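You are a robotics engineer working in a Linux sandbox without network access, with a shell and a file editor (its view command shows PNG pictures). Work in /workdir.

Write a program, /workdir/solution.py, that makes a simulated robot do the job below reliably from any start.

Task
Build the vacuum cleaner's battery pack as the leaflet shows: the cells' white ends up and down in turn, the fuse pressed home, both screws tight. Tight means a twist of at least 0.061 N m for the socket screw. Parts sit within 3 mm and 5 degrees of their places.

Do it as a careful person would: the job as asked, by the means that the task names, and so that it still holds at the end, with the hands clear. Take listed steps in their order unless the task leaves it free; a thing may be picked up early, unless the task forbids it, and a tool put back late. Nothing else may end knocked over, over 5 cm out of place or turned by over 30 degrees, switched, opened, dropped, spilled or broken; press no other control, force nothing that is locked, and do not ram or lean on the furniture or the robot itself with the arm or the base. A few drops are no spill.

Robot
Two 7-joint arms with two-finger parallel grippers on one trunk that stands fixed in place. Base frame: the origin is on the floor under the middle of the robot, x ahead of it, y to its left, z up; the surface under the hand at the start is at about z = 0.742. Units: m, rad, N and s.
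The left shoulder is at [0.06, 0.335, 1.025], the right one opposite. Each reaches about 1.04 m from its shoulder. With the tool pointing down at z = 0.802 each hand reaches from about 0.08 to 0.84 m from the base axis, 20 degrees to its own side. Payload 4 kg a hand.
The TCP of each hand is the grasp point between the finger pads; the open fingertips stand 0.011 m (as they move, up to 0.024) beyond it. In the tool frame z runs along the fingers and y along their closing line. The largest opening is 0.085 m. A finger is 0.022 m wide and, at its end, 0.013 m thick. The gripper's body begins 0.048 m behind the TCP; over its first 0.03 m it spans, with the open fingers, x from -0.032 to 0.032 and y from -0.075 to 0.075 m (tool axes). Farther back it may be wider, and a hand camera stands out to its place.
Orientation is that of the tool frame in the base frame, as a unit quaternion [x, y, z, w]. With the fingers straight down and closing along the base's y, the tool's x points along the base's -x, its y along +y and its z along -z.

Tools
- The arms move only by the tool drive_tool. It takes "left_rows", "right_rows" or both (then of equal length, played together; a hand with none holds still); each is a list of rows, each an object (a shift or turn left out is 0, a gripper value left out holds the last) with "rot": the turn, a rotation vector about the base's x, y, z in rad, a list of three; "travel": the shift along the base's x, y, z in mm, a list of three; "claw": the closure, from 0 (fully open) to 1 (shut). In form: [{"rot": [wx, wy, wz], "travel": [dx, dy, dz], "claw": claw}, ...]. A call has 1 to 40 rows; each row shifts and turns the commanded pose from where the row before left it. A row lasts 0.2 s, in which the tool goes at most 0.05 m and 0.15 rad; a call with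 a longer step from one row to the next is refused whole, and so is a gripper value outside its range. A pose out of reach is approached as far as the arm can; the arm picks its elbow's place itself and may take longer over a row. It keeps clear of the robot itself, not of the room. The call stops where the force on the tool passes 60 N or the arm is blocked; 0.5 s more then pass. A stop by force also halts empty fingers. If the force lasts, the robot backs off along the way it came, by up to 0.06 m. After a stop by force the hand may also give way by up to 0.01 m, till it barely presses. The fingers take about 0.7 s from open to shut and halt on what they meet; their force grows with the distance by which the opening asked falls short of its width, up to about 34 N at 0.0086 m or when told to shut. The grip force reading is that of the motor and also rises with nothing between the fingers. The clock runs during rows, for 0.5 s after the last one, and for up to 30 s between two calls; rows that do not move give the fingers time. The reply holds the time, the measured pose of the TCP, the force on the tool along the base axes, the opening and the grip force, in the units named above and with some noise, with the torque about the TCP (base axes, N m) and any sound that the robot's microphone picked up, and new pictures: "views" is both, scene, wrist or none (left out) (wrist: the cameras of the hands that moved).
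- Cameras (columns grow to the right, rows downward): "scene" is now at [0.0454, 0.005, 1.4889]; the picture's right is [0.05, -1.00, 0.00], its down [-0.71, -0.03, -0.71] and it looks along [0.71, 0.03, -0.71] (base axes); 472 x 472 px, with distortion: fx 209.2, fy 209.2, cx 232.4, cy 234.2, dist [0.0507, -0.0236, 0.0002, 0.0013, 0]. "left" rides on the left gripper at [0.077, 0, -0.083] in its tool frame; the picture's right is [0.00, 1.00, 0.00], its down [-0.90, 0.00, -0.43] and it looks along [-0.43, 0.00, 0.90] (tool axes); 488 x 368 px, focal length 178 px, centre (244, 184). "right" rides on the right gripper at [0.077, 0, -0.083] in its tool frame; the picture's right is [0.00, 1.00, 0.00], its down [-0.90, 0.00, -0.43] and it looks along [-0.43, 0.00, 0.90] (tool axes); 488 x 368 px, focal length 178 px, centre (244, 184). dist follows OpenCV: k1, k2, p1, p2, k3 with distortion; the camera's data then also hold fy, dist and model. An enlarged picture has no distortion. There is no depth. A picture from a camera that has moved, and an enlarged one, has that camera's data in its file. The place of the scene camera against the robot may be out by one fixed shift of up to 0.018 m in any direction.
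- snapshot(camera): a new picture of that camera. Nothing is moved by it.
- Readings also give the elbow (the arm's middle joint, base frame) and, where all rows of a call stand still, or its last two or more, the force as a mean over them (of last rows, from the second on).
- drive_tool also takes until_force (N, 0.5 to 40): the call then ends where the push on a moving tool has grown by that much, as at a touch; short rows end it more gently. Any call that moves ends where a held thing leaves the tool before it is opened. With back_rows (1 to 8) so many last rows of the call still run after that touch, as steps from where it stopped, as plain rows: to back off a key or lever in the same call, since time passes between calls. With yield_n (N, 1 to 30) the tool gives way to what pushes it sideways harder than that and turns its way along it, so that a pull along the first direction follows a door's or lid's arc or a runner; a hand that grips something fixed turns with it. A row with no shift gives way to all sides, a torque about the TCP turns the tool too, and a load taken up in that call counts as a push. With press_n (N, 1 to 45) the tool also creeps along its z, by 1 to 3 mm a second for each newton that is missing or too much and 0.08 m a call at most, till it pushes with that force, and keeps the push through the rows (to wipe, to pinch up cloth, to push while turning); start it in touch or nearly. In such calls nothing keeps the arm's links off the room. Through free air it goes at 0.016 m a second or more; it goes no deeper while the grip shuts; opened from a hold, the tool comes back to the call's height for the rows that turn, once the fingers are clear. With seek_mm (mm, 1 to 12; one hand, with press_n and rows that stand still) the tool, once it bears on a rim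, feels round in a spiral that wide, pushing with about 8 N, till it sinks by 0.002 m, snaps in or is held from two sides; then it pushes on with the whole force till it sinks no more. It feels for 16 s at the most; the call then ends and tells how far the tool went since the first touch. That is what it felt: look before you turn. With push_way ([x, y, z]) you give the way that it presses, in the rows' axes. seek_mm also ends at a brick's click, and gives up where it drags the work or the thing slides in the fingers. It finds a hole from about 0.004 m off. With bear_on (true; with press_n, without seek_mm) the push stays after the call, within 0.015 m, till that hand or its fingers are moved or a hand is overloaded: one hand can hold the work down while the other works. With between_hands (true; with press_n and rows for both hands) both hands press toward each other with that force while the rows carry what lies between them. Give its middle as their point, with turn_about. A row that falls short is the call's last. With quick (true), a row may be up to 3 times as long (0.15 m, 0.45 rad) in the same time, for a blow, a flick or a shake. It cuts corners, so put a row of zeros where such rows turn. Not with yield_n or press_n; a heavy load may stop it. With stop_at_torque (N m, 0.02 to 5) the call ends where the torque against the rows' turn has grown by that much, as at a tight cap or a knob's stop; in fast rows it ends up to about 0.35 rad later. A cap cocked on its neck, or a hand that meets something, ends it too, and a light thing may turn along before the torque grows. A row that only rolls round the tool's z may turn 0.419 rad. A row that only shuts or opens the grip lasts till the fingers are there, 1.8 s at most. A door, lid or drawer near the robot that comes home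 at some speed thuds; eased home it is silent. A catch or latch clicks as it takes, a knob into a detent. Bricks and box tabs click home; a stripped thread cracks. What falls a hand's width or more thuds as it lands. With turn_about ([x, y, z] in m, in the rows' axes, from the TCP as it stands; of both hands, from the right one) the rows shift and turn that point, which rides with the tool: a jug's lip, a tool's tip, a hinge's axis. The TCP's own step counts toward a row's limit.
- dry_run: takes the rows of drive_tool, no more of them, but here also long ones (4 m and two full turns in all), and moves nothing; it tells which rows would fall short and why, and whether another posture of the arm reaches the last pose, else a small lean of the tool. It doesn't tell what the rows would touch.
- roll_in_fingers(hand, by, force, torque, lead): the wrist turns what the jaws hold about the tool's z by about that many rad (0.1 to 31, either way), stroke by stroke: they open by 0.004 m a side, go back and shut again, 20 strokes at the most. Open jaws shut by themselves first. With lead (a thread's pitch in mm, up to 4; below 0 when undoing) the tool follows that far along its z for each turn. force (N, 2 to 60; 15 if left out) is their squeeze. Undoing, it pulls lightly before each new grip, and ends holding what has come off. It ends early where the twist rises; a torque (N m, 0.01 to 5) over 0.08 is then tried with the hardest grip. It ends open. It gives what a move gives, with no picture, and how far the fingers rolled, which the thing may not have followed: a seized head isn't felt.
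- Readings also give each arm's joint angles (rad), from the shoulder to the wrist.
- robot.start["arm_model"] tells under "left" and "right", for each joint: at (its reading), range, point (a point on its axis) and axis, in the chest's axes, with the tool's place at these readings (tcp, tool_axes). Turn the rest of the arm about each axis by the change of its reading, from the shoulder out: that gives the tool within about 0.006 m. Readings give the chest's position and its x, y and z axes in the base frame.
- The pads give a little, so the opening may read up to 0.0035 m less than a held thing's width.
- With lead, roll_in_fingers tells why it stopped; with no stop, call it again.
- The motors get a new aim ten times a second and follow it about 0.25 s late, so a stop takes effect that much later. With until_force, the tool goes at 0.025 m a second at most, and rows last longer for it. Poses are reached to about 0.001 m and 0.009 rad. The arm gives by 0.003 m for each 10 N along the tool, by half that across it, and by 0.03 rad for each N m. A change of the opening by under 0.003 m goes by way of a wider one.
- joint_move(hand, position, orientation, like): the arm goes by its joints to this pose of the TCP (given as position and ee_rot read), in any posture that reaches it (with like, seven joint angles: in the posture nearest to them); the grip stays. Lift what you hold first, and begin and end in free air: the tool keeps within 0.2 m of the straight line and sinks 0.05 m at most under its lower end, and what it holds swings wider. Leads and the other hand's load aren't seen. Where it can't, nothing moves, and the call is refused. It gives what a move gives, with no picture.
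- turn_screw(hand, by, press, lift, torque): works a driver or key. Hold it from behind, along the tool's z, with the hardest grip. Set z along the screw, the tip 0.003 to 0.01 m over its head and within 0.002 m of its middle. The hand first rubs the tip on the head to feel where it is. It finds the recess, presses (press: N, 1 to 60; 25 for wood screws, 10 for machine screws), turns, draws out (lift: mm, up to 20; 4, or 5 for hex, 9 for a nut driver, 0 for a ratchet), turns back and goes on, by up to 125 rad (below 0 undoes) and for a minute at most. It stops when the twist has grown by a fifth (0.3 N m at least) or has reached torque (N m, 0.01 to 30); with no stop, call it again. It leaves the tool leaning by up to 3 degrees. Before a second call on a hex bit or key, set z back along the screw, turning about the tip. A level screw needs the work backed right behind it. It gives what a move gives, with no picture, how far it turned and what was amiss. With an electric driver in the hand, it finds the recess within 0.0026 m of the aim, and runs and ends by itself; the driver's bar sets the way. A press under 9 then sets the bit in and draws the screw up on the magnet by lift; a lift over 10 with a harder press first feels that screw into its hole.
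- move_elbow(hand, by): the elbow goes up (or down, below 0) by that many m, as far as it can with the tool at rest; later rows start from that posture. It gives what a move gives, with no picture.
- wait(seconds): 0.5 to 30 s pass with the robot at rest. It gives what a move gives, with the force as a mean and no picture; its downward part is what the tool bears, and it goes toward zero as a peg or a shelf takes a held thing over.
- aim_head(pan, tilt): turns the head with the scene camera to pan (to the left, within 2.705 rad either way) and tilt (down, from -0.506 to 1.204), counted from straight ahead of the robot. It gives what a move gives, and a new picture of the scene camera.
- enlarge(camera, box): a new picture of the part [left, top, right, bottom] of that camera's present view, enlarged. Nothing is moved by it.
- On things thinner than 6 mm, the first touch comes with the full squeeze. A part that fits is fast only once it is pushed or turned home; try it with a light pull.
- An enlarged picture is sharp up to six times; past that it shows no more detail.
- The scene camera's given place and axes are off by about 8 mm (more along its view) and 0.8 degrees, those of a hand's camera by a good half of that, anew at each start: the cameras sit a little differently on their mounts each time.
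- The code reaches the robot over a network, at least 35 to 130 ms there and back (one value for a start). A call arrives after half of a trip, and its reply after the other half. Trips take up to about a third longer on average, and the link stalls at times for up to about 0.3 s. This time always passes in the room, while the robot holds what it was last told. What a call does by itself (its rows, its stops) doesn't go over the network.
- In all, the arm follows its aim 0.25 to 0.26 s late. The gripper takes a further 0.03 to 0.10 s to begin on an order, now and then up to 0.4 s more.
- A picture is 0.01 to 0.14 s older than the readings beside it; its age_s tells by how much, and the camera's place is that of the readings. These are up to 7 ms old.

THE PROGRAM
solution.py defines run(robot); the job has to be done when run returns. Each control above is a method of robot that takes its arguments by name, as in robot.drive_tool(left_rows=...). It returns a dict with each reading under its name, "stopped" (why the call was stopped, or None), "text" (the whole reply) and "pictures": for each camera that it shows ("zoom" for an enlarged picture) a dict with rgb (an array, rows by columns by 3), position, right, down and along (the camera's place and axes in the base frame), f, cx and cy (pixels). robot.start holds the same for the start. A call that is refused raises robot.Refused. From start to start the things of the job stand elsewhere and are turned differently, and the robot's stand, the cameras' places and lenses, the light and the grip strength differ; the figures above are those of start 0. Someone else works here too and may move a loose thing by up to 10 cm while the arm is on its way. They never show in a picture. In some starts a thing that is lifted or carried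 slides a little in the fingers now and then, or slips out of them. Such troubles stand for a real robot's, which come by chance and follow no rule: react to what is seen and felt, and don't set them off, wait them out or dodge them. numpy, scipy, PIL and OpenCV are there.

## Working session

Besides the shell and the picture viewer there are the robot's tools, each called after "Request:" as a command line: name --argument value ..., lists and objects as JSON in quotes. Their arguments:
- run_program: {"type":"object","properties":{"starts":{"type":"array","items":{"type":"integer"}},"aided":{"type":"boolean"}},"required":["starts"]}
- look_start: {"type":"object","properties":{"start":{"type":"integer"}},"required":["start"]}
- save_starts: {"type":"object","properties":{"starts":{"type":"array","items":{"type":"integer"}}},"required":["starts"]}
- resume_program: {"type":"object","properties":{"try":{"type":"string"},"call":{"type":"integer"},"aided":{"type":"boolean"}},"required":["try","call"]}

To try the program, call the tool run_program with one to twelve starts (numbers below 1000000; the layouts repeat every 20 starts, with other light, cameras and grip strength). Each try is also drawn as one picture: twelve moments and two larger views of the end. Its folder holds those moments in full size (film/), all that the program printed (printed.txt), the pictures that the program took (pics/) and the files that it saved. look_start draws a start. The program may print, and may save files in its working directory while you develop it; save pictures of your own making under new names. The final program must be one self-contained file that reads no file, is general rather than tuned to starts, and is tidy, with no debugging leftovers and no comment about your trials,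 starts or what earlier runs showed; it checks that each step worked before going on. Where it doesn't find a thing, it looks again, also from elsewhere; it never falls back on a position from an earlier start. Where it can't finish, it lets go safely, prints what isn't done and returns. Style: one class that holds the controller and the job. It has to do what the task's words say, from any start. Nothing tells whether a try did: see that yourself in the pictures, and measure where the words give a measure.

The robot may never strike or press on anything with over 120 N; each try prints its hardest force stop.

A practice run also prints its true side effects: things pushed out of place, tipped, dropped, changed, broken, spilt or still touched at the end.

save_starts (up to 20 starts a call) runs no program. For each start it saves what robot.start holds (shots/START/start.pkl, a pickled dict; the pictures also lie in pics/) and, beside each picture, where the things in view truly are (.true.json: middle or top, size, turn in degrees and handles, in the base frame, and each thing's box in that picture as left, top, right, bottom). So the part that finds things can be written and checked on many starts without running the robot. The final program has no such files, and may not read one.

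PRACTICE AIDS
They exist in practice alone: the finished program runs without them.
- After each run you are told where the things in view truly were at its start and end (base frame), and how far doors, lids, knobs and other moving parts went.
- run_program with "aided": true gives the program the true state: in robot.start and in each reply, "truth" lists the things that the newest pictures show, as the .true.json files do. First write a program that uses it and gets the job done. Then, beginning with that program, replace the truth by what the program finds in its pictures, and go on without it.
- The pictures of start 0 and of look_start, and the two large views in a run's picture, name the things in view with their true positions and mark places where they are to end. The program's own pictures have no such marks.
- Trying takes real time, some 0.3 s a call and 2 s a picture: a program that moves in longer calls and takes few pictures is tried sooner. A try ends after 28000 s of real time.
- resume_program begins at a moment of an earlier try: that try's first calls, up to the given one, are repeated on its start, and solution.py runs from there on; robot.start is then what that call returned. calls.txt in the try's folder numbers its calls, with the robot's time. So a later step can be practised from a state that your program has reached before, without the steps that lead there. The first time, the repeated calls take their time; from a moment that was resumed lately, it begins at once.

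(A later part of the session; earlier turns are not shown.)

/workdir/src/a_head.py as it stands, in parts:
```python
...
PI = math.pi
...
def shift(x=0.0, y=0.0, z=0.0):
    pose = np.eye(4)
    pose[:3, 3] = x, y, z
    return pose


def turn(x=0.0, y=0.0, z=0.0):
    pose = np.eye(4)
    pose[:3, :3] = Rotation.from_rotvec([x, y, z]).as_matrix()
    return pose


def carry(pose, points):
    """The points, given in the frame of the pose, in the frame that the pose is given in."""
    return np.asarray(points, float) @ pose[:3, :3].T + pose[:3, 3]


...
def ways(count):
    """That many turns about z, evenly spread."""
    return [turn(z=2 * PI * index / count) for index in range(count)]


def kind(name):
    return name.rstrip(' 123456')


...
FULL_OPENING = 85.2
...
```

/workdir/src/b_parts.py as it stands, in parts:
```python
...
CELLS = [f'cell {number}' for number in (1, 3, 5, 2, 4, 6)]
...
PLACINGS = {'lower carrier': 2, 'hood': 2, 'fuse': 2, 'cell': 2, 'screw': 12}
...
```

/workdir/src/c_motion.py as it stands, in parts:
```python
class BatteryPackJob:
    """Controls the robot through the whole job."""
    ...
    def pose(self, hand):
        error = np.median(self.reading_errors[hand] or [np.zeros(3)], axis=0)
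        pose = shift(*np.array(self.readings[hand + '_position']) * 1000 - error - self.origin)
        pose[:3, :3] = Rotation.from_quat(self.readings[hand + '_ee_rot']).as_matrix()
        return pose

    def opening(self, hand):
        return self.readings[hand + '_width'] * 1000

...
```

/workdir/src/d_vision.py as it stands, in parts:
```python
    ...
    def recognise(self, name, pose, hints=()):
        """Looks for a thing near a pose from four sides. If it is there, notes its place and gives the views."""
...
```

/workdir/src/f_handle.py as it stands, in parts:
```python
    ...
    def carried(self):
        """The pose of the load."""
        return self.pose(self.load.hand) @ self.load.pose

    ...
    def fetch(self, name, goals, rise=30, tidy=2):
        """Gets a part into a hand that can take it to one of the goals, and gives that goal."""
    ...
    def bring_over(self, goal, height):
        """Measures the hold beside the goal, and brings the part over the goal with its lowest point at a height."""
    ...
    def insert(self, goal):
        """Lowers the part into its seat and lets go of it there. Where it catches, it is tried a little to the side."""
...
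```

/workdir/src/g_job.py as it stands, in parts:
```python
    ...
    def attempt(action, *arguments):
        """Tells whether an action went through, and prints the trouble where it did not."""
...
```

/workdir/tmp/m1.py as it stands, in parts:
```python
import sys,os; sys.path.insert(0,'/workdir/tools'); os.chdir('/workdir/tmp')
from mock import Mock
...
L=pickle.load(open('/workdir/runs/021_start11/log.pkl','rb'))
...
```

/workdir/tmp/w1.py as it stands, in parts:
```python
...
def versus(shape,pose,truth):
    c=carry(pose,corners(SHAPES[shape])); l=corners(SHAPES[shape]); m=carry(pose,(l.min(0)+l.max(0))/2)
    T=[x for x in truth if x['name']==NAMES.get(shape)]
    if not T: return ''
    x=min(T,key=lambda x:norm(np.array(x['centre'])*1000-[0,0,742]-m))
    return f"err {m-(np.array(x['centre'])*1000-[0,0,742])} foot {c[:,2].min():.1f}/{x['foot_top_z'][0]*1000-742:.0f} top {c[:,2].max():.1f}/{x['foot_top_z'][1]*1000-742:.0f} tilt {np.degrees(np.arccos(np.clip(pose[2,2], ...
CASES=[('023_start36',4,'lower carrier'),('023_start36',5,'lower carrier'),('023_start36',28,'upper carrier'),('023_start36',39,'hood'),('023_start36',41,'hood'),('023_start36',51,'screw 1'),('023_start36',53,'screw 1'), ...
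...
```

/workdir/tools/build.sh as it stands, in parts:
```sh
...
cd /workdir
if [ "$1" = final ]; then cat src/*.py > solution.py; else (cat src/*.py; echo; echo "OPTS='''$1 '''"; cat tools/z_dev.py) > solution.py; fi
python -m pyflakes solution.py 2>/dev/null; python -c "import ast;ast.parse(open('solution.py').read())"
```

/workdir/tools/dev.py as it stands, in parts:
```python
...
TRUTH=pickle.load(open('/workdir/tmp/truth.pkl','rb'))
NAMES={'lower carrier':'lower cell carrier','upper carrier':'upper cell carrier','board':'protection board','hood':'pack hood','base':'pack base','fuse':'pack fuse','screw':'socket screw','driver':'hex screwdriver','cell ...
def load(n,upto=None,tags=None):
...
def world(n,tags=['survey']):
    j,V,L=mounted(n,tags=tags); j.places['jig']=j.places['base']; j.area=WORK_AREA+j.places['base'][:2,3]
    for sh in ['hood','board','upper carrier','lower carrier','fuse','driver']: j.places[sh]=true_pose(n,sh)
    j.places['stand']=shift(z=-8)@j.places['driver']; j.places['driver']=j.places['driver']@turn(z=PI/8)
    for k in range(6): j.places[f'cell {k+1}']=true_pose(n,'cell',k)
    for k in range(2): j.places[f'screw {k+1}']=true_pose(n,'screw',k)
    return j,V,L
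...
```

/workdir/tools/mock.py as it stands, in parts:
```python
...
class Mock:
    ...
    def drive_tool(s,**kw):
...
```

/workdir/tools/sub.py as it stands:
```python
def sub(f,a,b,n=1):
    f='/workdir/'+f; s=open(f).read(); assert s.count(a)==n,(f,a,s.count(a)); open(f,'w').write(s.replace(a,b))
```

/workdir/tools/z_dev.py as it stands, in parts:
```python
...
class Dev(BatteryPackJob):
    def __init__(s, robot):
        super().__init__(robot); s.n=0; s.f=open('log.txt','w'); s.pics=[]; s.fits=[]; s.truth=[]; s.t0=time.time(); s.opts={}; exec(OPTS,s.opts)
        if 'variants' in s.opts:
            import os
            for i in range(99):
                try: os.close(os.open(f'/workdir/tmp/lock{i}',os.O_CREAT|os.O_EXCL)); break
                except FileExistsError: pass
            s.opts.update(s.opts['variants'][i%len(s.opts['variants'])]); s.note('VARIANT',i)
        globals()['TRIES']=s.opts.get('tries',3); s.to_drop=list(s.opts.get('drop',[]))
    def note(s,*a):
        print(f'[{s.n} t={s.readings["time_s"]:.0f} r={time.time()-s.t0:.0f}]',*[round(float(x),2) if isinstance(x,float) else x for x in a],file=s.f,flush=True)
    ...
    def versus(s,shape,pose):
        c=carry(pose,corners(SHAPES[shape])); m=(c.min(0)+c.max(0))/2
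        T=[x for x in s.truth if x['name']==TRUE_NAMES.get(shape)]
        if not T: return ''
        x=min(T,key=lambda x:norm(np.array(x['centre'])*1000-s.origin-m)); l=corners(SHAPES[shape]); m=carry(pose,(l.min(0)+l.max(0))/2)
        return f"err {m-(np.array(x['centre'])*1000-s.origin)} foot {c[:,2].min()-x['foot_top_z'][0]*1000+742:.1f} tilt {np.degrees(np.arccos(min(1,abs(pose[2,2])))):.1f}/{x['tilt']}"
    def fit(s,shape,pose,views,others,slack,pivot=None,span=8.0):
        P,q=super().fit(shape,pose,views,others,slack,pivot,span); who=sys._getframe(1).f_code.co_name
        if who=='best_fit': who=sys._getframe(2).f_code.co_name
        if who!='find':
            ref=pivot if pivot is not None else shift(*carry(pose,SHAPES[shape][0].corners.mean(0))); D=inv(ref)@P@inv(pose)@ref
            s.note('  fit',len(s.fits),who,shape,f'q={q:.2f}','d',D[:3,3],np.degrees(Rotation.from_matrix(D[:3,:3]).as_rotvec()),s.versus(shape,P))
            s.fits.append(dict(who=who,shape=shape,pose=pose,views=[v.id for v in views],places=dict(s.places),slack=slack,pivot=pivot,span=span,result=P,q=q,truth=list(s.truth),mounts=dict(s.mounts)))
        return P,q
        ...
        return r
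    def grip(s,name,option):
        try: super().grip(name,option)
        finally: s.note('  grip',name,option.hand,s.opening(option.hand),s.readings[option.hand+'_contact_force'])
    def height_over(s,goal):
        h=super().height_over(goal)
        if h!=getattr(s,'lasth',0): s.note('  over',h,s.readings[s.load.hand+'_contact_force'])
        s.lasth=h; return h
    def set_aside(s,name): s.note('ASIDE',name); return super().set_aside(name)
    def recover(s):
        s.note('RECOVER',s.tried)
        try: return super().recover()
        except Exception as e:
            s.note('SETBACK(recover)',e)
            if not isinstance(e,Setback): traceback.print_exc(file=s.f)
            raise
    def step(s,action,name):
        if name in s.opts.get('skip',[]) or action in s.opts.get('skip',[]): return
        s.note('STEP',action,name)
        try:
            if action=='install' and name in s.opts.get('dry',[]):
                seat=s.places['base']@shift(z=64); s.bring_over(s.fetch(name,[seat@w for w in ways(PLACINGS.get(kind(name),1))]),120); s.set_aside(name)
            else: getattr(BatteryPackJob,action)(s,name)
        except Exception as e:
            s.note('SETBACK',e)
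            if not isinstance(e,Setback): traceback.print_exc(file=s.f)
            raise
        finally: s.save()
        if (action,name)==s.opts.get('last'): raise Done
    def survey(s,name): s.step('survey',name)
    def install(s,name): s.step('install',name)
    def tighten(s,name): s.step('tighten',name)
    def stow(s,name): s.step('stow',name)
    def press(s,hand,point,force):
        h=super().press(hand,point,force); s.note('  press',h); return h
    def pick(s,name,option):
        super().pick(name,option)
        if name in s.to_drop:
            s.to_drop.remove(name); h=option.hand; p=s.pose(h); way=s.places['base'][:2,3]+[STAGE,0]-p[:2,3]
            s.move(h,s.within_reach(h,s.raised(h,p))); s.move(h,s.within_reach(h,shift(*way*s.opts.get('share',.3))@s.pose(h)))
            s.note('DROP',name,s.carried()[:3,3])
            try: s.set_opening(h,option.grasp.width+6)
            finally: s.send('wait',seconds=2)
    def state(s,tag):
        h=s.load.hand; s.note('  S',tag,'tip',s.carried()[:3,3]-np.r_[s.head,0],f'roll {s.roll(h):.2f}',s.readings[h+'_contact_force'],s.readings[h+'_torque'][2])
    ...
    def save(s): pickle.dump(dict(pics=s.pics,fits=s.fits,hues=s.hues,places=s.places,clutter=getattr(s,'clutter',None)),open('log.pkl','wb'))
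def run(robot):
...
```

```bash
cd /workdir; cat > tmp/ed4.py <<'E'
import sys; sys.path.insert(0,'/workdir/tools')
from sub import sub
Z='tools/z_dev.py'
s=open('/workdir/'+Z).read()
a=s.index("    def pick(s,name,option):"); b=s.index("    def state(")
s=s[:a]+'''    def grip(s,name,option):
        try: super().grip(name,option)
        finally: s.note('  grip',name,option.hand,option.index,s.opening(option.hand),s.readings[option.hand+'_contact_force'])
        if name in s.to_drop: s.to_drop.remove(name); s.armed=int(s.rng.integers(*s.opts.get('rows',(6,26))))
    def find_fallen(s,name,views,area,hints):
        t=time.time(); P,q=BatteryPackJob.find_fallen(s,name,views,area,hints)
        s.note('  fallen',len(s.fits),name,f'q={q:.2f}',P[:3,3],P[2,:3]*10,s.versus(kind(name),P),f'{time.time()-t:.0f}s')
        s.fits.append(dict(who='fallen',shape=kind(name),name=name,pose=P,area=area,hints=hints,views=[v.id for v in views],places=dict(s.places),result=P,q=q,truth=list(s.truth),mounts=dict(s.mounts)))
        return P,q
    def dry(s,name):
        if name=='driver':
            s.bring_over(s.fetch(name,[shift(*carry(s.places['base'],[75,0,113]))@w for w in ways(8)],3),125); s.armed=None; return BatteryPackJob.stow(s,name)
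        height={'hood':10,'lower carrier':4,'fuse':77,'screw':91,'cell':6}.get(kind(name),64)
        seat=s.places['base']@shift(z=height)
        if name in CELLS[3:]: seat=seat@shift(z=65)@turn(x=PI)
        s.bring_over(s.fetch(name,[seat@w for w in ways(PLACINGS.get(kind(name),1))],93 if name=='hood' else 30),120); s.armed=None
        if kind(name)=='cell': s.insert_in_tray(name)
        else: s.set_aside(name)
    def insert_in_tray(s,name): s.set_aside(name)
    def cycles(s):
        well=True
        for name in s.opts['cycle']:
            if time.time()-s.t0>s.opts['limit']: break
            if name.startswith('+'): s.attempt(s.install,name[1:]); s.done.add(('install',name[1:])); continue
            if s.load: s.attempt(s.withdraw)
            s.to_drop=[name]; s.note('CYCLE',name); well=True; s.tried=None; s.failures.clear()
            for k in range(4):
                try:
                    if not well: s.recover()
                    s.dry(name); well=True; break
                except Exception as e:
                    well=False; s.armed=None; s.note('SETBACK',e)
                    if not isinstance(e,Setback): traceback.print_exc(file=s.f)
                    if 'nowhere' in str(e) or time.time()-s.t0>s.opts['limit']+400: break
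            s.note('RESULT',name,'ok' if well else 'FAILED',k,'undropped' if s.to_drop else ''); s.save()
            if not well:
                s.attempt(s.free_hands); s.opts['cycle'][:]=[n if n!=name else '+none' for n in s.opts['cycle']]
'''+s[b:]
a=s.index("    def grip(s,name,option):"); b=s.index("    def height_over(")
s=s[:a]+s[b:]
open('/workdir/'+Z,'w').write(s)
sub(Z,"if name.startswith('+'): s.attempt","if name=='+none': continue\n            if name.startswith('+'): s.attempt")
sub(Z,"""        s.n+=1
""","""        s.n+=1; L=s.load
        if s.armed is not None and L and control=='drive_tool' and L.hand+'_rows' in kw and 'press_n' not in kw:
            rows=kw[L.hand+'_rows']
            if len(rows)>s.armed:
                k=s.armed; s.armed=None; rows=rows[:k+3]; rows[k]=dict(rows[k],claw=max(0.,1-(L.grasp.width+7)/FULL_OPENING))
                s.readings.update(s.robot.drive_tool(**{L.hand+'_rows':rows})); s.note('DROP',L.name,s.carried()[:3,3])
                control,kw='wait',dict(seconds=2)
            else: s.armed-=len(rows)
""")
sub(Z,"s.n=0; s.f=","s.n=0; s.armed=None; s.rng=np.random.default_rng(); s.f=")
sub(Z,"if who!='find':","if who not in('find','rated'):")
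sub(Z,"""    try:
        j.run()
""","""    try:
        if 'cycle' in j.opts: j.survey('work area'); j.cycles(); raise Done
        j.run()
""")
sub(Z,"tilt {np.degrees(np.arccos(min(1,abs(pose[2,2])))):.1f}","tilt {np.degrees(np.arccos(np.clip(pose[2,2],-1,1))):.1f}")
E
python tmp/ed4.py; cat tools/mock.py | head -50; cat tmp/m1.py; cd tmp; timeout 500 python u11.py
```

```text
"""Kinematic stand-in for the robot: catches Python errors before a real try."""
import sys,pickle,numpy as np,os,copy
from scipy.spatial.transform import Rotation as Rot
class Mock:
    class Refused(Exception): pass
    def __init__(s,n):
        s.start=pickle.load(open(f'/workdir/shots/{n}/start.pkl','rb')); s.start['truth']=__import__('json').load(open(f'/workdir/shots/{n}/pics/000_scene.true.json'))['things']; s.s={k:v for k,v in s.start.items() if k not in('pictures','arm_model')}
    def drive_tool(s,**kw):
        for h in('left','right'):
            rows=kw.get(h+'_rows')
            if rows is None: continue
            assert 1<=len(rows)<=40
            for r in rows:
                assert np.linalg.norm(r.get('travel',[0]*3))<=50.01 and np.linalg.norm(r.get('rot',[0]*3))<=(.45 if kw.get("quick") else .15)
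                s.s[h+'_position']=list(np.array(s.s[h+'_position'])+np.array(r.get('travel',[0]*3))/1000)
                s.s[h+'_ee_rot']=list((Rot.from_rotvec(r.get('rot',[0]*3))*Rot.from_quat(s.s[h+'_ee_rot'])).as_quat())
                s.s[h+'_joint angles']=list(s.s[h+'_joint angles'][:6])+[s.s[h+'_joint angles'][6]-(1 if h=='left' else -1)*r.get('rot',[0]*3)[2]]
                if 'claw' in r: s.s[h+'_width']=.0852*(1-r['claw'])
        return dict(s.s,pictures={})
    def __getattr__(s,name):
        if name in('snapshot','enlarge'): return lambda **k: dict(stopped=None,text='',pictures={'zoom':s.start['pictures'][k['camera']]})
        return lambda **k: dict(s.s,pictures={})
if __name__=='__main__':
    os.chdir('/workdir/tmp'); g={}; exec(compile(open('/workdir/solution.py').read(),'solution.py','exec'),g); g['run'](Mock(int(sys.argv[1]))); print('mock ok')
import sys,os; sys.path.insert(0,'/workdir/tools'); os.chdir('/workdir/tmp')
from mock import Mock
exec(open('/workdir/solution.py').read())
L=pickle.load(open('/workdir/runs/021_start11/log.pkl','rb'))
m=Mock(11); m.start.update(stopped=None,text=''); m.s.update(stopped=None,text=''); j=Dev(m); j.places=L['places']; j.clutter=L['clutter']; j.area=WORK_AREA+j.places['base'][:2,3]
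j.to_drop=[]; j.look=lambda *a: [SimpleNamespace(tool=j.pose(h)) for h in HANDS]; j.fit=lambda s,p,*a,**k:(p,1.); j.recognise=lambda *a:True
so=j.set_opening; j.set_opening=lambda h,o: so(h,max(o,23))
j.done={('install',n) for n in PARTS}
print(j.attempt(j.tighten,'screw 1'),j.attempt(j.stow,'driver'))
pinch 168 cost 0.3 wall gap 2.3 lowest 5.0 tool z [ 0.   -0.87 -0.5 ]
pinch 170 cost 0.4 wall gap 1.6 lowest 3.8 tool z [ 0.   -0.75 -0.67]
pinch 172 cost 0.5 wall gap 0.9 lowest 4.2 tool z [ 0.   -0.59 -0.81]
pinch 174 cost 0.3 wall gap 2.3 lowest 5.0 tool z [ 0.   -0.87 -0.5 ]
pinch 176 cost 0.4 wall gap 1.6 lowest 3.8 tool z [ 0.   -0.75 -0.67]
pinch 178 cost 0.5 wall gap 0.9 lowest 4.2 tool z [ 0.   -0.59 -0.81]
lower carrier {'x': 3.141592653589793} 33:l98>r3 33:l98>r3 33:l98>r3 34:l99>r4 33:l105>r4 33:l105>r4 33:l105>r4 34:l104>r3 1.3s
lower carrier {'x': 1.5707963267948966} 32:l116>r21 32:l116>r21 32:l116>r21 34:l116>r21 33:l111>r5 32:l111>r5 32:l111>r5 32:l116>r21 0.9s
upper carrier {'x': -2.6445926535897932} 50:l104>r26 49:l104>r26 49:l104>r26 49:l105>r48 49:l105>r48 49:l105>r48 49:l105>r48 51:l104>r26 0.3s
upper carrier {'x': -1.5707963267948966} 49:l116>r26 48:l116>r26 48:l116>r26 48:l117>r48 50:l117>r48 48:l117>r48 48:l117>r48 50:l116>r26 0.5s
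upper carrier {'x': 2.6445926535897932} 50:l128>r49 50:l128>r49 50:l128>r49 51:l129>r49 50:l129>r49 49:l129>r49 49:l129>r49 50:l128>r49 0.6s
upper carrier {'x': 1.5707963267948966} 48:l140>r49 48:l140>r49 48:l140>r49 49:l141>r49 50:l141>r49 48:l141>r49 47:l141>r49 48:l140>r49 0.7s
cell 1 {'y': 1.5707963267948966} 32:l7>r13 32:l7>r13 33:l7>r13 32:l6>r13 31:l6>r13 31:l6>r13 31:l6>r13 32:l7>r13 0.2s
cell 1 {} 3:l13>l13 2:l13>l13 2:l13>l13 4:l13>l13 3:l12>l12 2:l12>l12 2:l12>l12 4:l12>l12 0.1s
cell 1 {'x': 3.141592653589793} 36:l14>r12 35:l15>r13 35:l15>r13 36:l15>r13 36:l15>r13 35:l14>r12 35:l14>r12 36:l14>r12 0.1s
fuse {'y': 1.5707963267948966} 34:l61>r59 34:l61>r59 34:l61>r59 34:l60>r59 33:l60>r59 33:l60>r59 33:l60>r59 34:l61>r59 0.2s
hood {'x': 3.141592653589793} 28:l175>r0 29:l150>r7 29:l150>r7 30:l169>r0 29:l151>r12 29:r175>l1 28:r175>l1 28:l175>r0 1.0s
hood {'x': 1.5707963267948966} 29:l179>r0 28:l179>r0 34:r179>l1 32:l172>r6 31:r173>l1 28:r179>l1 29:l173>r0 28:l179>r0 0.5s
screw 1 {'y': 1.44} 38:l61>r5 38:l61>r5 38:l61>r5 38:l60>r5 37:l60>r5 36:l60>r5 37:l60>r5 38:l61>r5 2.5s
screw 1 {'x': 3.141592653589793} 38:l67>r3 38:l67>r13 38:l62>r33 38:l64>r43 38:l66>r4 38:l66>r14 38:l63>r34 38:l65>r44 5.0s
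driver {'y': 1.5707963267948966} 35:l17>r14 35:l17>r14 35:l17>r14 34:l16>r14 34:l16>r14 33:l16>r14 33:l16>r14 34:l17>r14 0.6s
```

```bash
cd /workdir; cat > tmp/w5.py <<'E'
from w1 import *
for n in map(int,sys.argv[1:]):
    j,V,L=world(n,tags=['hood','board','pack hood','protection board'])
    for name in ('hood','board'):
        views=V.get(name) or V[NAMES[name]]; t=time.time()
        start=j.places[name]; 
        if name=='hood': keep=j.places.pop('board')
        else: j.places['board']=start=keep
        seq=[views,[]]; j.close_views=lambda *a: list(seq.pop(0))
        called=[]; ff=BatteryPackJob.find_fallen
        j.find_fallen=lambda *a:(called.append(1),ff(j,*a))[1]
        ok=j.recognise(name,shift(5,4)@start)
        print(n,name,bool(ok),'fallen' if called else 'level',versus(name,j.places[name],TRUTH[n]['things'][NAMES[name]]),round(time.time()-t),flush=True)
        if name=='hood': j.places['board']=keep
E
cd tmp; python - <<'E'
import pickle
L=pickle.load(open('/workdir/data/0.pkl','rb')); print([x[0] for x in L])
E
(timeout 550 python w5.py 0 4 13 15 9 10 > o0.txt 2>&1 &  sleep 2; timeout 550 python w5.py 19 11 6 16 12 1 > o1.txt 2>&1; wait); cat o0.txt o1.txt
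```

```text
['start', 'survey', 'survey', 'survey', 'survey', 'survey', 'survey', 'survey', 'survey', 'lower cell carrier', 'lower cell carrier', 'upper cell carrier', 'upper cell carrier', 'protection board', 'protection board', 'pack hood', 'pack hood', 'pack base', 'pack base', 'pack fuse', 'pack fuse', 'socket screw', 'socket screw', 'socket screw', 'socket screw', 'hex screwdriver', 'hex screwdriver', 'pack cell', 'pack cell']
0 hood True level err [-0.15  0.52 -0.48] foot -0.0/0 top 89.0/89 tilt 0.1/0 12
0 board True fallen err [ 0.11 -0.21 -1.51] foot -0.9/0 top 20.3/27 tilt 8.7/9 32
4 hood True fallen err [-0.63 -0.43 -1.45] foot -2.7/0 top 89.7/89 tilt 1.2/0 66
4 board True fallen err [ 0.14 -0.78 -2.67] foot -1.2/0 top 21.7/32 tilt 16.2/18 33
13 hood True level err [-0.53 -0.41 -0.48] foot -0.0/0 top 89.0/89 tilt 0.0/0 13
13 board True level err [-2.04 -0.18 -9.58] foot -0.4/0 top 9.2/28 tilt 180.0/15 12
15 hood True level err [-0.64  0.03 -0.5 ] foot -0.0/0 top 89.0/89 tilt 0.0/0 8
15 board True level err [-0.88 -0.2  -8.59] foot -0.4/0 top 9.2/27 tilt 180.0/9 12
9 hood True level err [-0.28 -0.57 -0.46] foot -0.0/0 top 89.1/89 tilt 0.1/0 13
9 board True level err [-0.39  0.12 -0.21] foot -0.0/0 top 9.6/10 tilt 0.0/0 15
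10 hood True level err [ 0.44 -0.04 -0.5 ] foot -0.0/0 top 89.0/89 tilt 0.0/0 11
10 board True level err [ 0.21 -0.77 -0.23] foot -0.0/0 top 9.6/10 tilt 0.0/0 14
19 hood True level err [ 0.24 -0.13 -0.49] foot -0.0/0 top 89.0/89 tilt 0.0/0 13
19 board True fallen err [-0.6   0.16 -0.69] foot -0.2/0 top 22.6/24 tilt 8.0/9 31
11 hood True level err [-0.23 -0.41 -0.5 ] foot -0.0/0 top 89.0/89 tilt 0.0/0 11
11 board True level err [ 0.18 -0.14 -0.25] foot 12.9/13 top 22.6/23 tilt 0.0/0 16
6 hood True level err [-0.21 -0.72 -0.47] foot 0.0/0 top 89.0/89 tilt 0.0/0 11
6 board True level err [0.33 0.12 0.41] foot -0.4/-2 top 9.2/10 tilt 180.0/179 15
16 hood True level err [-0.28  0.   -0.52] foot -0.1/0 top 89.0/89 tilt 0.0/0 13
16 board True level err [-0.53  0.37 -0.18] foot -0.0/0 top 9.7/10 tilt 0.0/0 15
12 hood True level err [-0.17  0.28 -0.49] foot -0.1/0 top 89.1/89 tilt 0.1/0 12
12 board True level err [-0.37 -0.89 -0.26] foot -0.1/0 top 9.5/10 tilt 0.0/0 14
1 hood True level err [-0.06  0.17 -0.51] foot -0.1/0 top 89.0/89 tilt 0.1/0 10
1 board True level err [ 0.2   0.17 -0.27] foot -0.1/0 top 9.5/10 tilt 0.0/0 11
```

```bash
cd /workdir; ls; wc -l src/*; cat tools/build.sh; cat src/a_head* src/b_parts*
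```

```text
data
exp
pics
runs
shots
solution.py
src
start0
tmp
tools
  202 src/a_head.py
  183 src/b_parts.py
  186 src/c_motion.py
  365 src/d_vision.py
  111 src/e_plan.py
  164 src/f_handle.py
  172 src/g_job.py
 1383 total
#!/bin/bash
# build.sh 'opts' -> dev build; build.sh final -> plain
cd /workdir
if [ "$1" = final ]; then cat src/*.py > solution.py; else (cat src/*.py; echo; echo "OPTS='''$1 '''"; cat tools/z_dev.py) > solution.py; fi
python -m pyflakes solution.py 2>/dev/null; python -c "import ast;ast.parse(open('solution.py').read())"
"""Builds the vacuum cleaner's battery pack with two arms.

Lengths are in mm and heights count from the work mat. Poses are 4 x 4 matrices.
A part's own frame has x along its length and z up, with the origin under its middle.
"""
import itertools
import math
from collections import Counter
from types import SimpleNamespace

import cv2
import numpy as np
from numpy.linalg import inv, norm
from scipy.spatial.transform import Rotation

PI = math.pi
HANDS = ('left', 'right')
OTHER = {'left': 'right', 'right': 'left'}
SIDE = {'left': 1, 'right': -1}
Setback = RuntimeError


def shift(x=0.0, y=0.0, z=0.0):
    pose = np.eye(4)
    pose[:3, 3] = x, y, z
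    return pose


def turn(x=0.0, y=0.0, z=0.0):
    pose = np.eye(4)
    pose[:3, :3] = Rotation.from_rotvec([x, y, z]).as_matrix()
    return pose


def carry(pose, points):
    """The points, given in the frame of the pose, in the frame that the pose is given in."""
    return np.asarray(points, float) @ pose[:3, :3].T + pose[:3, 3]


def step_between(start, goal):
    """The shift and the rotation vector that lead from one pose to another."""
    return goal[:3, 3] - start[:3, 3], Rotation.from_matrix(goal[:3, :3] @ start[:3, :3].T).as_rotvec()


def turned_in_place(pose, rotation):
    return shift(*pose[:3, 3]) @ turn(*rotation) @ shift(*-pose[:3, 3]) @ pose


def heading(pose):
    """The turn about z that points the same way as a pose."""
    return turn(z=math.atan2(pose[1, 0], pose[0, 0]))


def wrap(angle):
    return (angle + PI) % (2 * PI) - PI


def unit(vectors):
    return vectors / (norm(vectors, axis=-1, keepdims=True) + 1e-12)


def swing(source, target):
    """The shortest rotation vector that turns one direction into another."""
    axis = np.cross(source, target)
    return unit(axis) * math.atan2(norm(axis), np.dot(source, target))


def penalty(value, easy, limit):
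    """A cost that is nothing up to the easy value, grows towards the limit and is endless past it."""
    share = (value - easy) / (limit - easy)
    return math.inf if share > 1 else 5 * max(share, 0) ** 2


def ways(count):
    """That many turns about z, evenly spread."""
    return [turn(z=2 * PI * index / count) for index in range(count)]


def kind(name):
    return name.rstrip(' 123456')


def tip_length(opening):
    """How far the fingertips stand beyond the TCP."""
    return 24 - (opening / 2 - 5) ** 2 / 108


def solid(paint, size, low, high, at=(0, 0), top=None, top_at=None, radius=0.0, facets=3):
    """An upright convex body: a box of a size (length, width) or a round one of a diameter.

    Its top may have another size and middle. It keeps its face planes, and points along its edges
    with their directions and the normals of the two faces that meet there.
    """
    rings = []
    for measure, middle, height in ((size, at, low), (top or size, top_at or at, high)):
        round_body = np.isscalar(measure)
        half = np.broadcast_to(measure, 2) / 2
        corner = half[0] if round_body else radius
        count = 2 * facets if round_body else facets if radius else 1
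        angles = (np.arange(4 * count) + 0.5) * PI / 2 / count
        ways = np.stack([np.cos(angles), np.sin(angles)], 1)
        ring = middle + np.sign(ways) * (half - corner) + ways * corner / math.cos(PI / 4 / count)
        rings.append(np.column_stack([ring, np.full(len(ring), height)]))
    bottom, crown = rings
    walls = unit(np.cross(np.roll(bottom, -1, 0) - bottom, crown - bottom))
    up = np.tile([0.0, 0.0, 1.0], (len(walls), 1))
    starts = np.vstack([bottom, crown, bottom])
    runs = np.vstack([np.roll(bottom, -1, 0), np.roll(crown, -1, 0), crown]) - starts
    faces = np.stack([np.vstack([walls] * 3), np.vstack([-up, up, np.roll(walls, 1, 0)])], 1)
    lengths = norm(runs, axis=1)
    counts = np.round(lengths / (0.4 + 0.012 * max(np.max(size), high - low))).astype(int)
    counts[:2 * len(walls)] = np.maximum(counts[:2 * len(walls)], 1)
    edge = np.repeat(np.arange(len(runs)), counts)
    share = np.concatenate([(np.arange(n) + 0.5) / n for n in counts if n])
    return SimpleNamespace(
        paint=paint, corners=np.vstack(rings), normals=np.vstack([walls, [[0, 0, -1], [0, 0, 1]]]),
        offsets=np.r_[(walls * bottom).sum(1), -low, high],
        points=starts[edge] + share[:, None] * runs[edge], directions=unit(runs)[edge], faces=faces[edge])


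def mark(paint, size, height, at=(0, 0), **shape):
    """A flat patch, or the mouth of a hole, that shows on a level face."""
    return solid(paint, size, height - 0.03, height + 0.03, at, **shape)


def edge_on(body, eye):
    """Whether a solid is a flat patch that is seen at too low an angle to make it out."""
    return sum(body.offsets[-2:]) < 0.1 and abs(body.normals[-1] @ unit(eye - body.corners[0])) < 0.25


def placed(solids, pose):
    turned = pose[:3, :3].T
    return [SimpleNamespace(paint=body.paint, corners=carry(pose, body.corners), normals=body.normals @ turned,
                            offsets=body.offsets + body.normals @ turned @ pose[:3, 3], points=carry(pose, body.points),
                            directions=body.directions @ turned, faces=body.faces @ turned) for body in solids]


def corners(solids):
    return np.vstack([body.corners for body in solids])


def gap(solids, points):
    """How far each point lies outside of the solids; below zero where it is inside."""
    return np.min([(points @ body.normals.T - body.offsets).max(1) for body in solids], axis=0)


def cloud(solids):
    """Points that are spread over the faces of the solids."""
    points = [corners(solids)]
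    for body in solids:
        low, high = body.corners.min(0), body.corners.max(0)
        pitch = max(high - low) / 8
        steps = [np.linspace(start, end, int((end - start) / pitch) + 2) for start, end in zip(low, high)]
        grid = np.stack(np.meshgrid(*steps), -1).reshape(-1, 3)
        points.append(grid[np.abs(gap([body], grid) + pitch / 2) < pitch / 2 + 0.01])
    return np.vstack(points)


def gripper(opening):
    """The solids of a hand, in its tool frame."""
    tip, pad = tip_length(opening), opening / 2
    solids = [solid('dark', (128, 90), -260, -135, (26, 0), radius=25), solid('dark', (30, 26), -115, -81, (83, 0)),
              solid('dark', (92, 76), -200, -83, (-8, 0), radius=20), solid('dark', (64, 84), -100, -48)]
    for side in (-1, 1):
        solids += [solid('dark', (22, 13), tip - 37, tip, (0, side * (pad + 6.5))),
                   solid('dark', (39, 50), -48, tip - 37, (0, side * 50), top=(27, 25), top_at=(0, side * (pad + 12.5))),
                   solid('dark', (39, 50), -95, -48, (0, side * 50))]
    return solids


def cast(solids, origins, directions):
    """For each ray, the index of the first solid that it meets (-1 if none) and how far along."""
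    first, reach = np.full(len(directions), -1), np.full(len(directions), np.inf)
    for index, body in enumerate(solids):
        rate = directions @ body.normals.T + 1e-12
        along = (body.offsets - origins @ body.normals.T) / rate
        enter = np.where(rate < 0, along, -np.inf).max(1)
        hit = (enter < np.where(rate > 0, along, np.inf).min(1)) & (enter < reach) & (enter > 0)
        first[hit], reach[hit] = index, enter[hit]
    return first, reach


def sample(image, pixels):
    """The image at these pixels (an array with two leading axes); zero outside of it."""
    pixels = pixels.astype(np.float32)
    return cv2.remap(image, pixels[..., 0], pixels[..., 1], cv2.INTER_LINEAR)


DOWN = turn(y=PI)
CAMERA_MOUNT = shift(77, 0, -83.3) @ turn(y=-0.4444) @ turn(z=PI / 2)
LINE_OF_SIGHT = np.linspace([8, 0, 5], [77, 0, -125], 12)
FOCAL_LENGTH = 178.5
PICTURE_SIZE = np.array([488, 368])
CLEAR_OF_FINGERS = [101, 0, 387, 215]
FULL_OPENING = 85.2
UPPER_ARM, FOREARM, WRIST_LENGTH = 421, 314, 310
GRID_PITCH = 50
STAGE = 60
HOOD_TOP = 99
SCREW_PRESS = 8
TWIST = 0.11
TRIES = 6

POCKETS = [-52.5, -31.5, -10.5, 10.5, 31.5, 52.5]
POSTS = [-75, 75]
PEGS = [-46, 36]
FUSE_SLOT = -14
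CELLS = [f'cell {number}' for number in (1, 3, 5, 2, 4, 6)]
SCREWS = ['screw 1', 'screw 2']
PARTS = ['lower carrier', *CELLS, 'upper carrier', 'board', 'fuse', 'hood', *SCREWS]
STEPS = [('survey', 'work area'), *[('install', name) for name in PARTS], *[('tighten', name) for name in SCREWS],
         ('stow', 'driver')]
CORNERS = list(itertools.product((-1, 1), repeat=2))

SHAPES = {
    'base': [solid('dark', (170.4, 39.8), 0, 9.8, radius=4), solid('orange', (13, 18), 2, 9, (-91.5, 0))]
    + [body for x in POSTS for body in (
        solid('dark', 11.2, 9.8, 96.7, (x, 0)), solid('dark', (8, 3), 9.8, 82, (x * 1.053, 0)),
        solid('dark', (3, 34), 9.8, 82, (x, 0)), solid('dark', (3, 34), 82, 96, (x, 0), top=(3, 19)))]
    + [mark('light', (6, 1.8), 9.8, (x, -16.6)) for x in POCKETS]
    + [mark('light', (1.8, 6), 9.8, (x, -16.6)) for x in POCKETS[::2]],
    'jig': [solid('yellow', (36.5, 13.3), 0, 7, (80.25 * x, 27.35 * y)) for x, y in CORNERS]
    + [solid('yellow', (12.8, 24), 0, 7, (92.1 * x, 22 * y)) for x, y in CORNERS],
    'lower carrier': [solid('dark', (130, 24.9), 0, 13, radius=3)] + [mark('metal', 19.5, 13, (x, 0)) for x in POCKETS],
    'upper carrier': [solid('light', (130, 24.7), 0, 10.3, radius=3), mark('red', (7.2, 23.8), 10.3, (-60.2, 0))]
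    + [solid('metal', 3, 10.3, 17, (x, 0)) for x in PEGS] + [mark('metal', 19, 0, (x, 0)) for x in POCKETS],
    'board': [solid('green', (111.4, 23.7), 0, 1.6), solid('light', (11.7, 19.8), 1.6, 9.6, (49.2, 0)),
              solid('dark', (23.6, 11.4), 1.6, 8.6, (FUSE_SLOT, 0))]
    + [mark('metal', 4.2, z, (x, 0)) for x in PEGS for z in (0, 1.6)],
    'cell': [solid('blue', 17.7, 0, 50.3), solid('light', 17.7, 50.3, 65)],
    'fuse': [solid('yellow', (18.5, 4.8), 6, 17.7)] + [solid('metal', (5, 0.8), 0, 6, (x, 0)) for x in (-4.5, 4.5)],
    'hood': [solid('red', (170, 39.8), 0, 86.5, radius=4.8), solid('red', (170, 39.8), 86.5, 89, top=(167, 37), radius=4.8)]
    + [mark('metal', 5.2, 89, (x, 0)) for x in POSTS]
    + [label for way in ways(2) for label in placed([mark('dark', (84, 34), 19.9, (0, 34))], way @ turn(x=PI / 2))],
    'screw': [solid('metal', 8.4, 16, 21), solid('metal', 4.8, 0, 16), mark('light', 7.3, 21), mark('metal', 4.4, 21.05)],
    'driver': [solid('dark', 23, 84, 125.6, facets=1), solid('orange', 18.1, 62.5, 74, top=23.2, facets=1),
               solid('orange', 23.1, 74, 84, facets=1), solid('orange', 23.1, 125.6, 138.3, facets=1),
               solid('orange', 23.1, 138.3, 145, top=14, facets=1), solid('metal', 4.7, 11, 62.5), solid('dark', 3.5, 0, 11)],
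    'stand': [solid('dark', 58, 0, 8), solid('dark', 20, 8, 46)],
}


def lying(shape, **rotation):
    """The pose of a shape that is turned over and rests on the mat."""
    body = carry(turn(**rotation), corners(SHAPES[shape]))
    return shift(*-(body.min(0) + body.max(0))[:2] / 2, -body[:, 2].min()) @ turn(**rotation)


# The ways in which each thing usually rests, and with them those in which it may land after a fall.
RESTING = {
    'base': [shift()], 'lower carrier': [shift()], 'upper carrier': [shift()], 'hood': [shift()],
    'board': [shift(), shift(z=13), shift(z=9.2) @ turn(x=PI)],
    'cell': [shift(-32.5, 0, 13) @ turn(y=PI / 2)],
    'fuse': [shift(0, 9, 2.5) @ turn(x=PI / 2)],
    'screw': [shift()],
    'driver': [shift(z=8)], 'stand': [shift()], 'jig': [shift()],
}
ON_PEGS = 0.497
FALLEN = {
    'lower carrier': [{'x': PI}, {'x': PI / 2}], 'hood': [{'x': PI}, {'x': PI / 2}],
    'upper carrier': [{'x': side * angle} for side in (-1, 1) for angle in (PI - ON_PEGS, PI / 2)],
    'cell': [{'y': PI / 2}, {}, {'x': PI}], 'fuse': [{'y': PI / 2}], 'screw': [{'y': 1.44}, {'x': PI}],
    'driver': [{'y': PI / 2}],
}
ANY_WAY = {shape: poses + [lying(shape, **rotation) for rotation in FALLEN.get(shape, [])] for shape, poses in RESTING.items()}


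def extent(name, pose):
    """The corners of a thing at a pose."""
    return carry(pose, corners(SHAPES[kind(name)]))


def at_height(name, pose, height):
    """The pose of a thing, raised or lowered till its lowest point is at a height."""
    return shift(z=height - extent(name, pose)[:, 2].min()) @ pose


def nearest_rest(shape, pose):
    """The way of resting on the mat that has the same side up as a pose."""
    return max(ANY_WAY[shape], key=lambda rest: rest[2, :3] @ pose[2, :3] - rest[2, 3] / 1e4)


# Each colour: paint, log red/green, log blue/green, log brightness against the mat, spread of hue and of brightness.
COLOURS = [
    ('mat', -0.19, 0.15, -0.1, 0.035, 0.5), ('mat', -0.13, 0.10, 0.25, 0.03, 0.25),
    ('dark', 0.0, 0.03, -0.9, 0.05, 0.5), ('light', 0.0, -0.03, 0.55, 0.05, 0.3),
    ('light', -0.05, 0.03, 0.85, 0.08, 0.15),
    ('green', -0.69, -0.41, -0.2, 0.15, 0.5), ('green', -0.3, -0.2, 0.2, 0.07, 0.4),
    ('blue', -0.6, 0.55, -0.2, 0.15, 0.5), ('tan', 0.17, -0.28, 0.2, 0.06, 0.4),
    ('yellow', 0.18, -1.05, 0.25, 0.17, 0.4), ('yellow', 0.1, -0.6, 0.6, 0.1, 0.3), ('yellow', 0.05, -0.32, 0.7, 0.06, 0.15),
    ('red', 0.93, 0.01, -0.7, 0.16, 0.5), ('red', 0.4, 0.0, 0.0, 0.1, 0.5), ('orange', 0.52, -0.73, 0.0, 0.14, 0.5)]
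PAINTS = sorted({colour[0] for colour in COLOURS})
MAP_PITCH = 2
WORK_AREA = np.array([[-170, -470], [370, 450]])
NEARBY = np.array([[-170, -170], [170, 170]])
SYMMETRY = {'lower carrier': 2, 'hood': 2, 'fuse': 2, 'driver': 8, 'jig': 2, 'stand': 24, 'cell': 24, 'screw': 24}
PLACINGS = {'lower carrier': 2, 'hood': 2, 'fuse': 2, 'cell': 2, 'screw': 12}
BULKY = ['hood', 'board', 'upper carrier']
NUDGES = [(0, 0), (0, 0), (1.2, 0), (-1.2, 0), (0, 1.2), (0, -1.2), (0, 0)]
LEVEL = [10, 10, 0.05, 0.001, 0.001, 0.3]
TILTED = [10, 10, 8, 0.2, 0.2, 0.3]
IN_HOLE = [1, 1, 1, 0.005, 0.005, 0.01]
IN_PACK = [2, 2, 0.3, 0.005, 0.005, 0.03]
CLEAR_FIT, GOOD_FIT, FAIR_FIT = 0.85, 0.52, 0.38
RISES = [0, 14, 40, 72]
JOLTS = [move(**{axis: side * size}) for move, axis, size in ((shift, 'z', 6), (turn, 'x', 0.3), (turn, 'y', 0.12))
         for side in (-1, 1)]
SLIDES = [(0, 0), (0, 6), (0, -6), (5, 0), (-5, 0), (0, 13), (0, 19)]

# For each part: how far above its seat it first meets it, the force that it goes in with, how wide it may feel
# for its way in, and the point on which it is pressed home, with the force for that.
FITTING = {
    'lower carrier': (6, 6, 3, (0, 0, 13), 10),
    'cell': (11, 5, 3, None, 0),
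    'upper carrier': (7, 5, 0, (-5, 0, 10.3), 10),
    'board': (7, 4, 0, (FUSE_SLOT, 0, 8.6), 6),
    'fuse': (7, 14, 0, (0, 0, 17.7), 20),
    'hood': (88, 8, 3, (0, 0, 89), 12),
    'screw': (8, 3, 3, None, 0),
    'driver': (38, 5, 3, None, 0),
}


def grasps(shape, frame, tips, width, opening, offsets=(0,), tilts=(0, -10, 10, -20, 20), skews=(0,), around=1, cost=0):
    """Ways to hold a part, each with the tool's pose in the part's frame and a cost for a poor hold.

    The frame gives the tool's axes, and the fingertips reach to the point tips. The tool may move from there along
    its x, tilt about its closing line and stand at several angles around the part's z. It may also come in askew,
    to keep clear of something beside the part, which then squares up between the pads.
    """
    pad = np.mgrid[-10.5:11, 0:1, -36.5:0].reshape(3, -1).T + [0, width / 2 - 0.9, 0]
    solids = gripper(opening) + gripper(width)[4:]
    points, back, found = cloud(solids), shift(z=-tip_length(width)), []
    for way, offset, tilt, skew, flip in itertools.product(
            ways(2 * around)[:around], offsets, np.radians(tilts), np.radians(skews), ways(2)):
        end = way @ shift(*tips) @ frame @ shift(offset, 0, -11 * abs(math.sin(tilt))) @ turn(y=tilt) @ flip
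        area = (gap(SHAPES[shape], carry(end, pad)) < 0).sum() + 1e-3
        found.append(SimpleNamespace(
            pose=end @ back, entry=end @ turn(x=skew) @ back, width=width, opening=opening, solids=solids, points=points,
            cost=cost + 100 / area + abs(offset) / 12 + 8 * abs(tilt) + 50 * abs(skew)))
    return found


ALONG = (0, -15, 15, -30, 30, -45, 45)
NEAR_ENDS = {'offsets': (-42, 42), 'tilts': (0, -20, 20)}
LAST_RESORT = {'tilts': (0,), 'cost': 15}
SIDEWAYS = turn(y=PI / 2)
CROSSWISE = SIDEWAYS @ turn(z=PI / 2)
GRASPS = {
    'lower carrier': grasps('lower carrier', DOWN, (0, 0, 7), 24.9, 38, ALONG)
    + grasps('lower carrier', DOWN, (0, 0, 7), 24.9, 36, ALONG, (0,), (-10, 10))
    + grasps('lower carrier', shift(), (0, 0, 10), 24.9, 38, **NEAR_ENDS)
    + grasps('lower carrier', turn(x=PI / 2), (0, -3, 6.5), 13, 26, **NEAR_ENDS),
    'upper carrier': grasps('upper carrier', DOWN, (0, 0, 1.5), 24.7, 38, ALONG)
    + grasps('upper carrier', DOWN, (0, 0, 4), 24.7, 32, ALONG, (0,), (-7, 7))
    + [grasp for side in (-1, 1)
       for grasp in grasps('upper carrier', turn(x=side * ON_PEGS), (0, -3.3 * side, 11.3), 26.4, 39, **NEAR_ENDS)
       + grasps('upper carrier', turn(x=side * PI / 2), (0, -3 * side, 5.15), 10.3, 24, (-22, 55), (0, -20, 20))],
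    'board': grasps('board', DOWN, (FUSE_SLOT, 0, 2.6), 11.4, 22)
    + grasps('board', DOWN, (FUSE_SLOT, 0, 3.5), 11.4, 20, tilts=(0,), skews=(-7, 7))
    + grasps('board', shift(), (25, 0, 5.6), 23.7, 34, (0, -8, 8)),
    'cell': grasps('cell', SIDEWAYS, (3, 0, 32.5), 17.7, 21.5, (-11, 11), (0, -10, 10))
    + grasps('cell', DOWN, (0, 0, 43), 17.7, 32, tilts=(0,)) + grasps('cell', shift(), (0, 0, 22), 17.7, 32, tilts=(0,))
    + grasps('cell', SIDEWAYS, (3, 0, 32.5), 17.7, 23, (-28, 28), **LAST_RESORT)
    + grasps('cell', CROSSWISE, (0, 0, 32.5), 65, 76, (0, -7, 7), **LAST_RESORT),
    'fuse': grasps('fuse', turn(z=-PI / 2) @ SIDEWAYS, (0, -1.7, 0), 18.5, 28, (0, -6, -12, -18), (0, -5, 5, -10, 10, -20, 20))
    + grasps('fuse', turn(x=PI / 2), (0, -1.8, 8.85), 17.7, 27, tilts=(0,), cost=3)
    + grasps('fuse', DOWN, (0, 0, 12), 4.8, 16, tilts=(0,)) + grasps('fuse', SIDEWAYS, (1, 0, -1), 4.8, 16, tilts=(0,))
    + grasps('fuse', turn(x=PI / 2), (0, -1.8, 8.85), 17.7, 25, (-9, 9), **LAST_RESORT)
    + [grasp for side in (-1, 1)
       for grasp in grasps('fuse', turn(y=side * 0.75) @ turn(x=PI / 2), (side, -1.8, 8.85), 24, 31, (0, -7, 7), **LAST_RESORT)],
    'hood': grasps('hood', DOWN, (0, 0, 62), 39.8, 56, (0, -20, 20, -40, 40), skews=(0, -7, 7))
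    + grasps('hood', shift(), (0, 0, 27), 39.8, 56, (0, -40, 40), (0, -20, 20))
    + [grasp for x in (-84, 84) for angle, y, z in ((0.52, -5.4, 13), (0.73, -7.9, 9.5), (0.94, -9.2, 5))
       for grasp in grasps('hood', turn(x=angle) @ turn(z=PI / 2), (x, y, z), 2, 16, tilts=(0,))],
    'screw': grasps('screw', DOWN, (0, 0, 10), 8.4, 19, around=6)
    + grasps('screw', turn(y=0.13) @ SIDEWAYS, (1.4, 0, -3.5), 4.8, 15, tilts=(0,))
    + grasps('screw', shift(), (0, 0, 7), 4.8, 15, tilts=(0,), around=3)
    + grasps('screw', turn(y=0.13) @ SIDEWAYS, (3.5, 0, 25), 8.4, 17, **LAST_RESORT)
    + grasps('screw', turn(y=0.13) @ CROSSWISE, (2.8, 0, 10.5), 21, 30, (0, -7, 7), **LAST_RESORT),
    'driver': grasps('driver', DOWN, (0, 0, 90), 23, 42, tilts=(0,), around=4)
    + grasps('driver', DOWN, (0, 0, 103), 23, 42, tilts=(0,), around=4, cost=1)
    + grasps('driver', SIDEWAYS, (8, 0, 80), 23, 42, tilts=(0, 20, 30), around=4, cost=5)
    + grasps('driver', SIDEWAYS, (0, 0, 105), 23, 30, (0, -24, 24), **LAST_RESORT),
}
```

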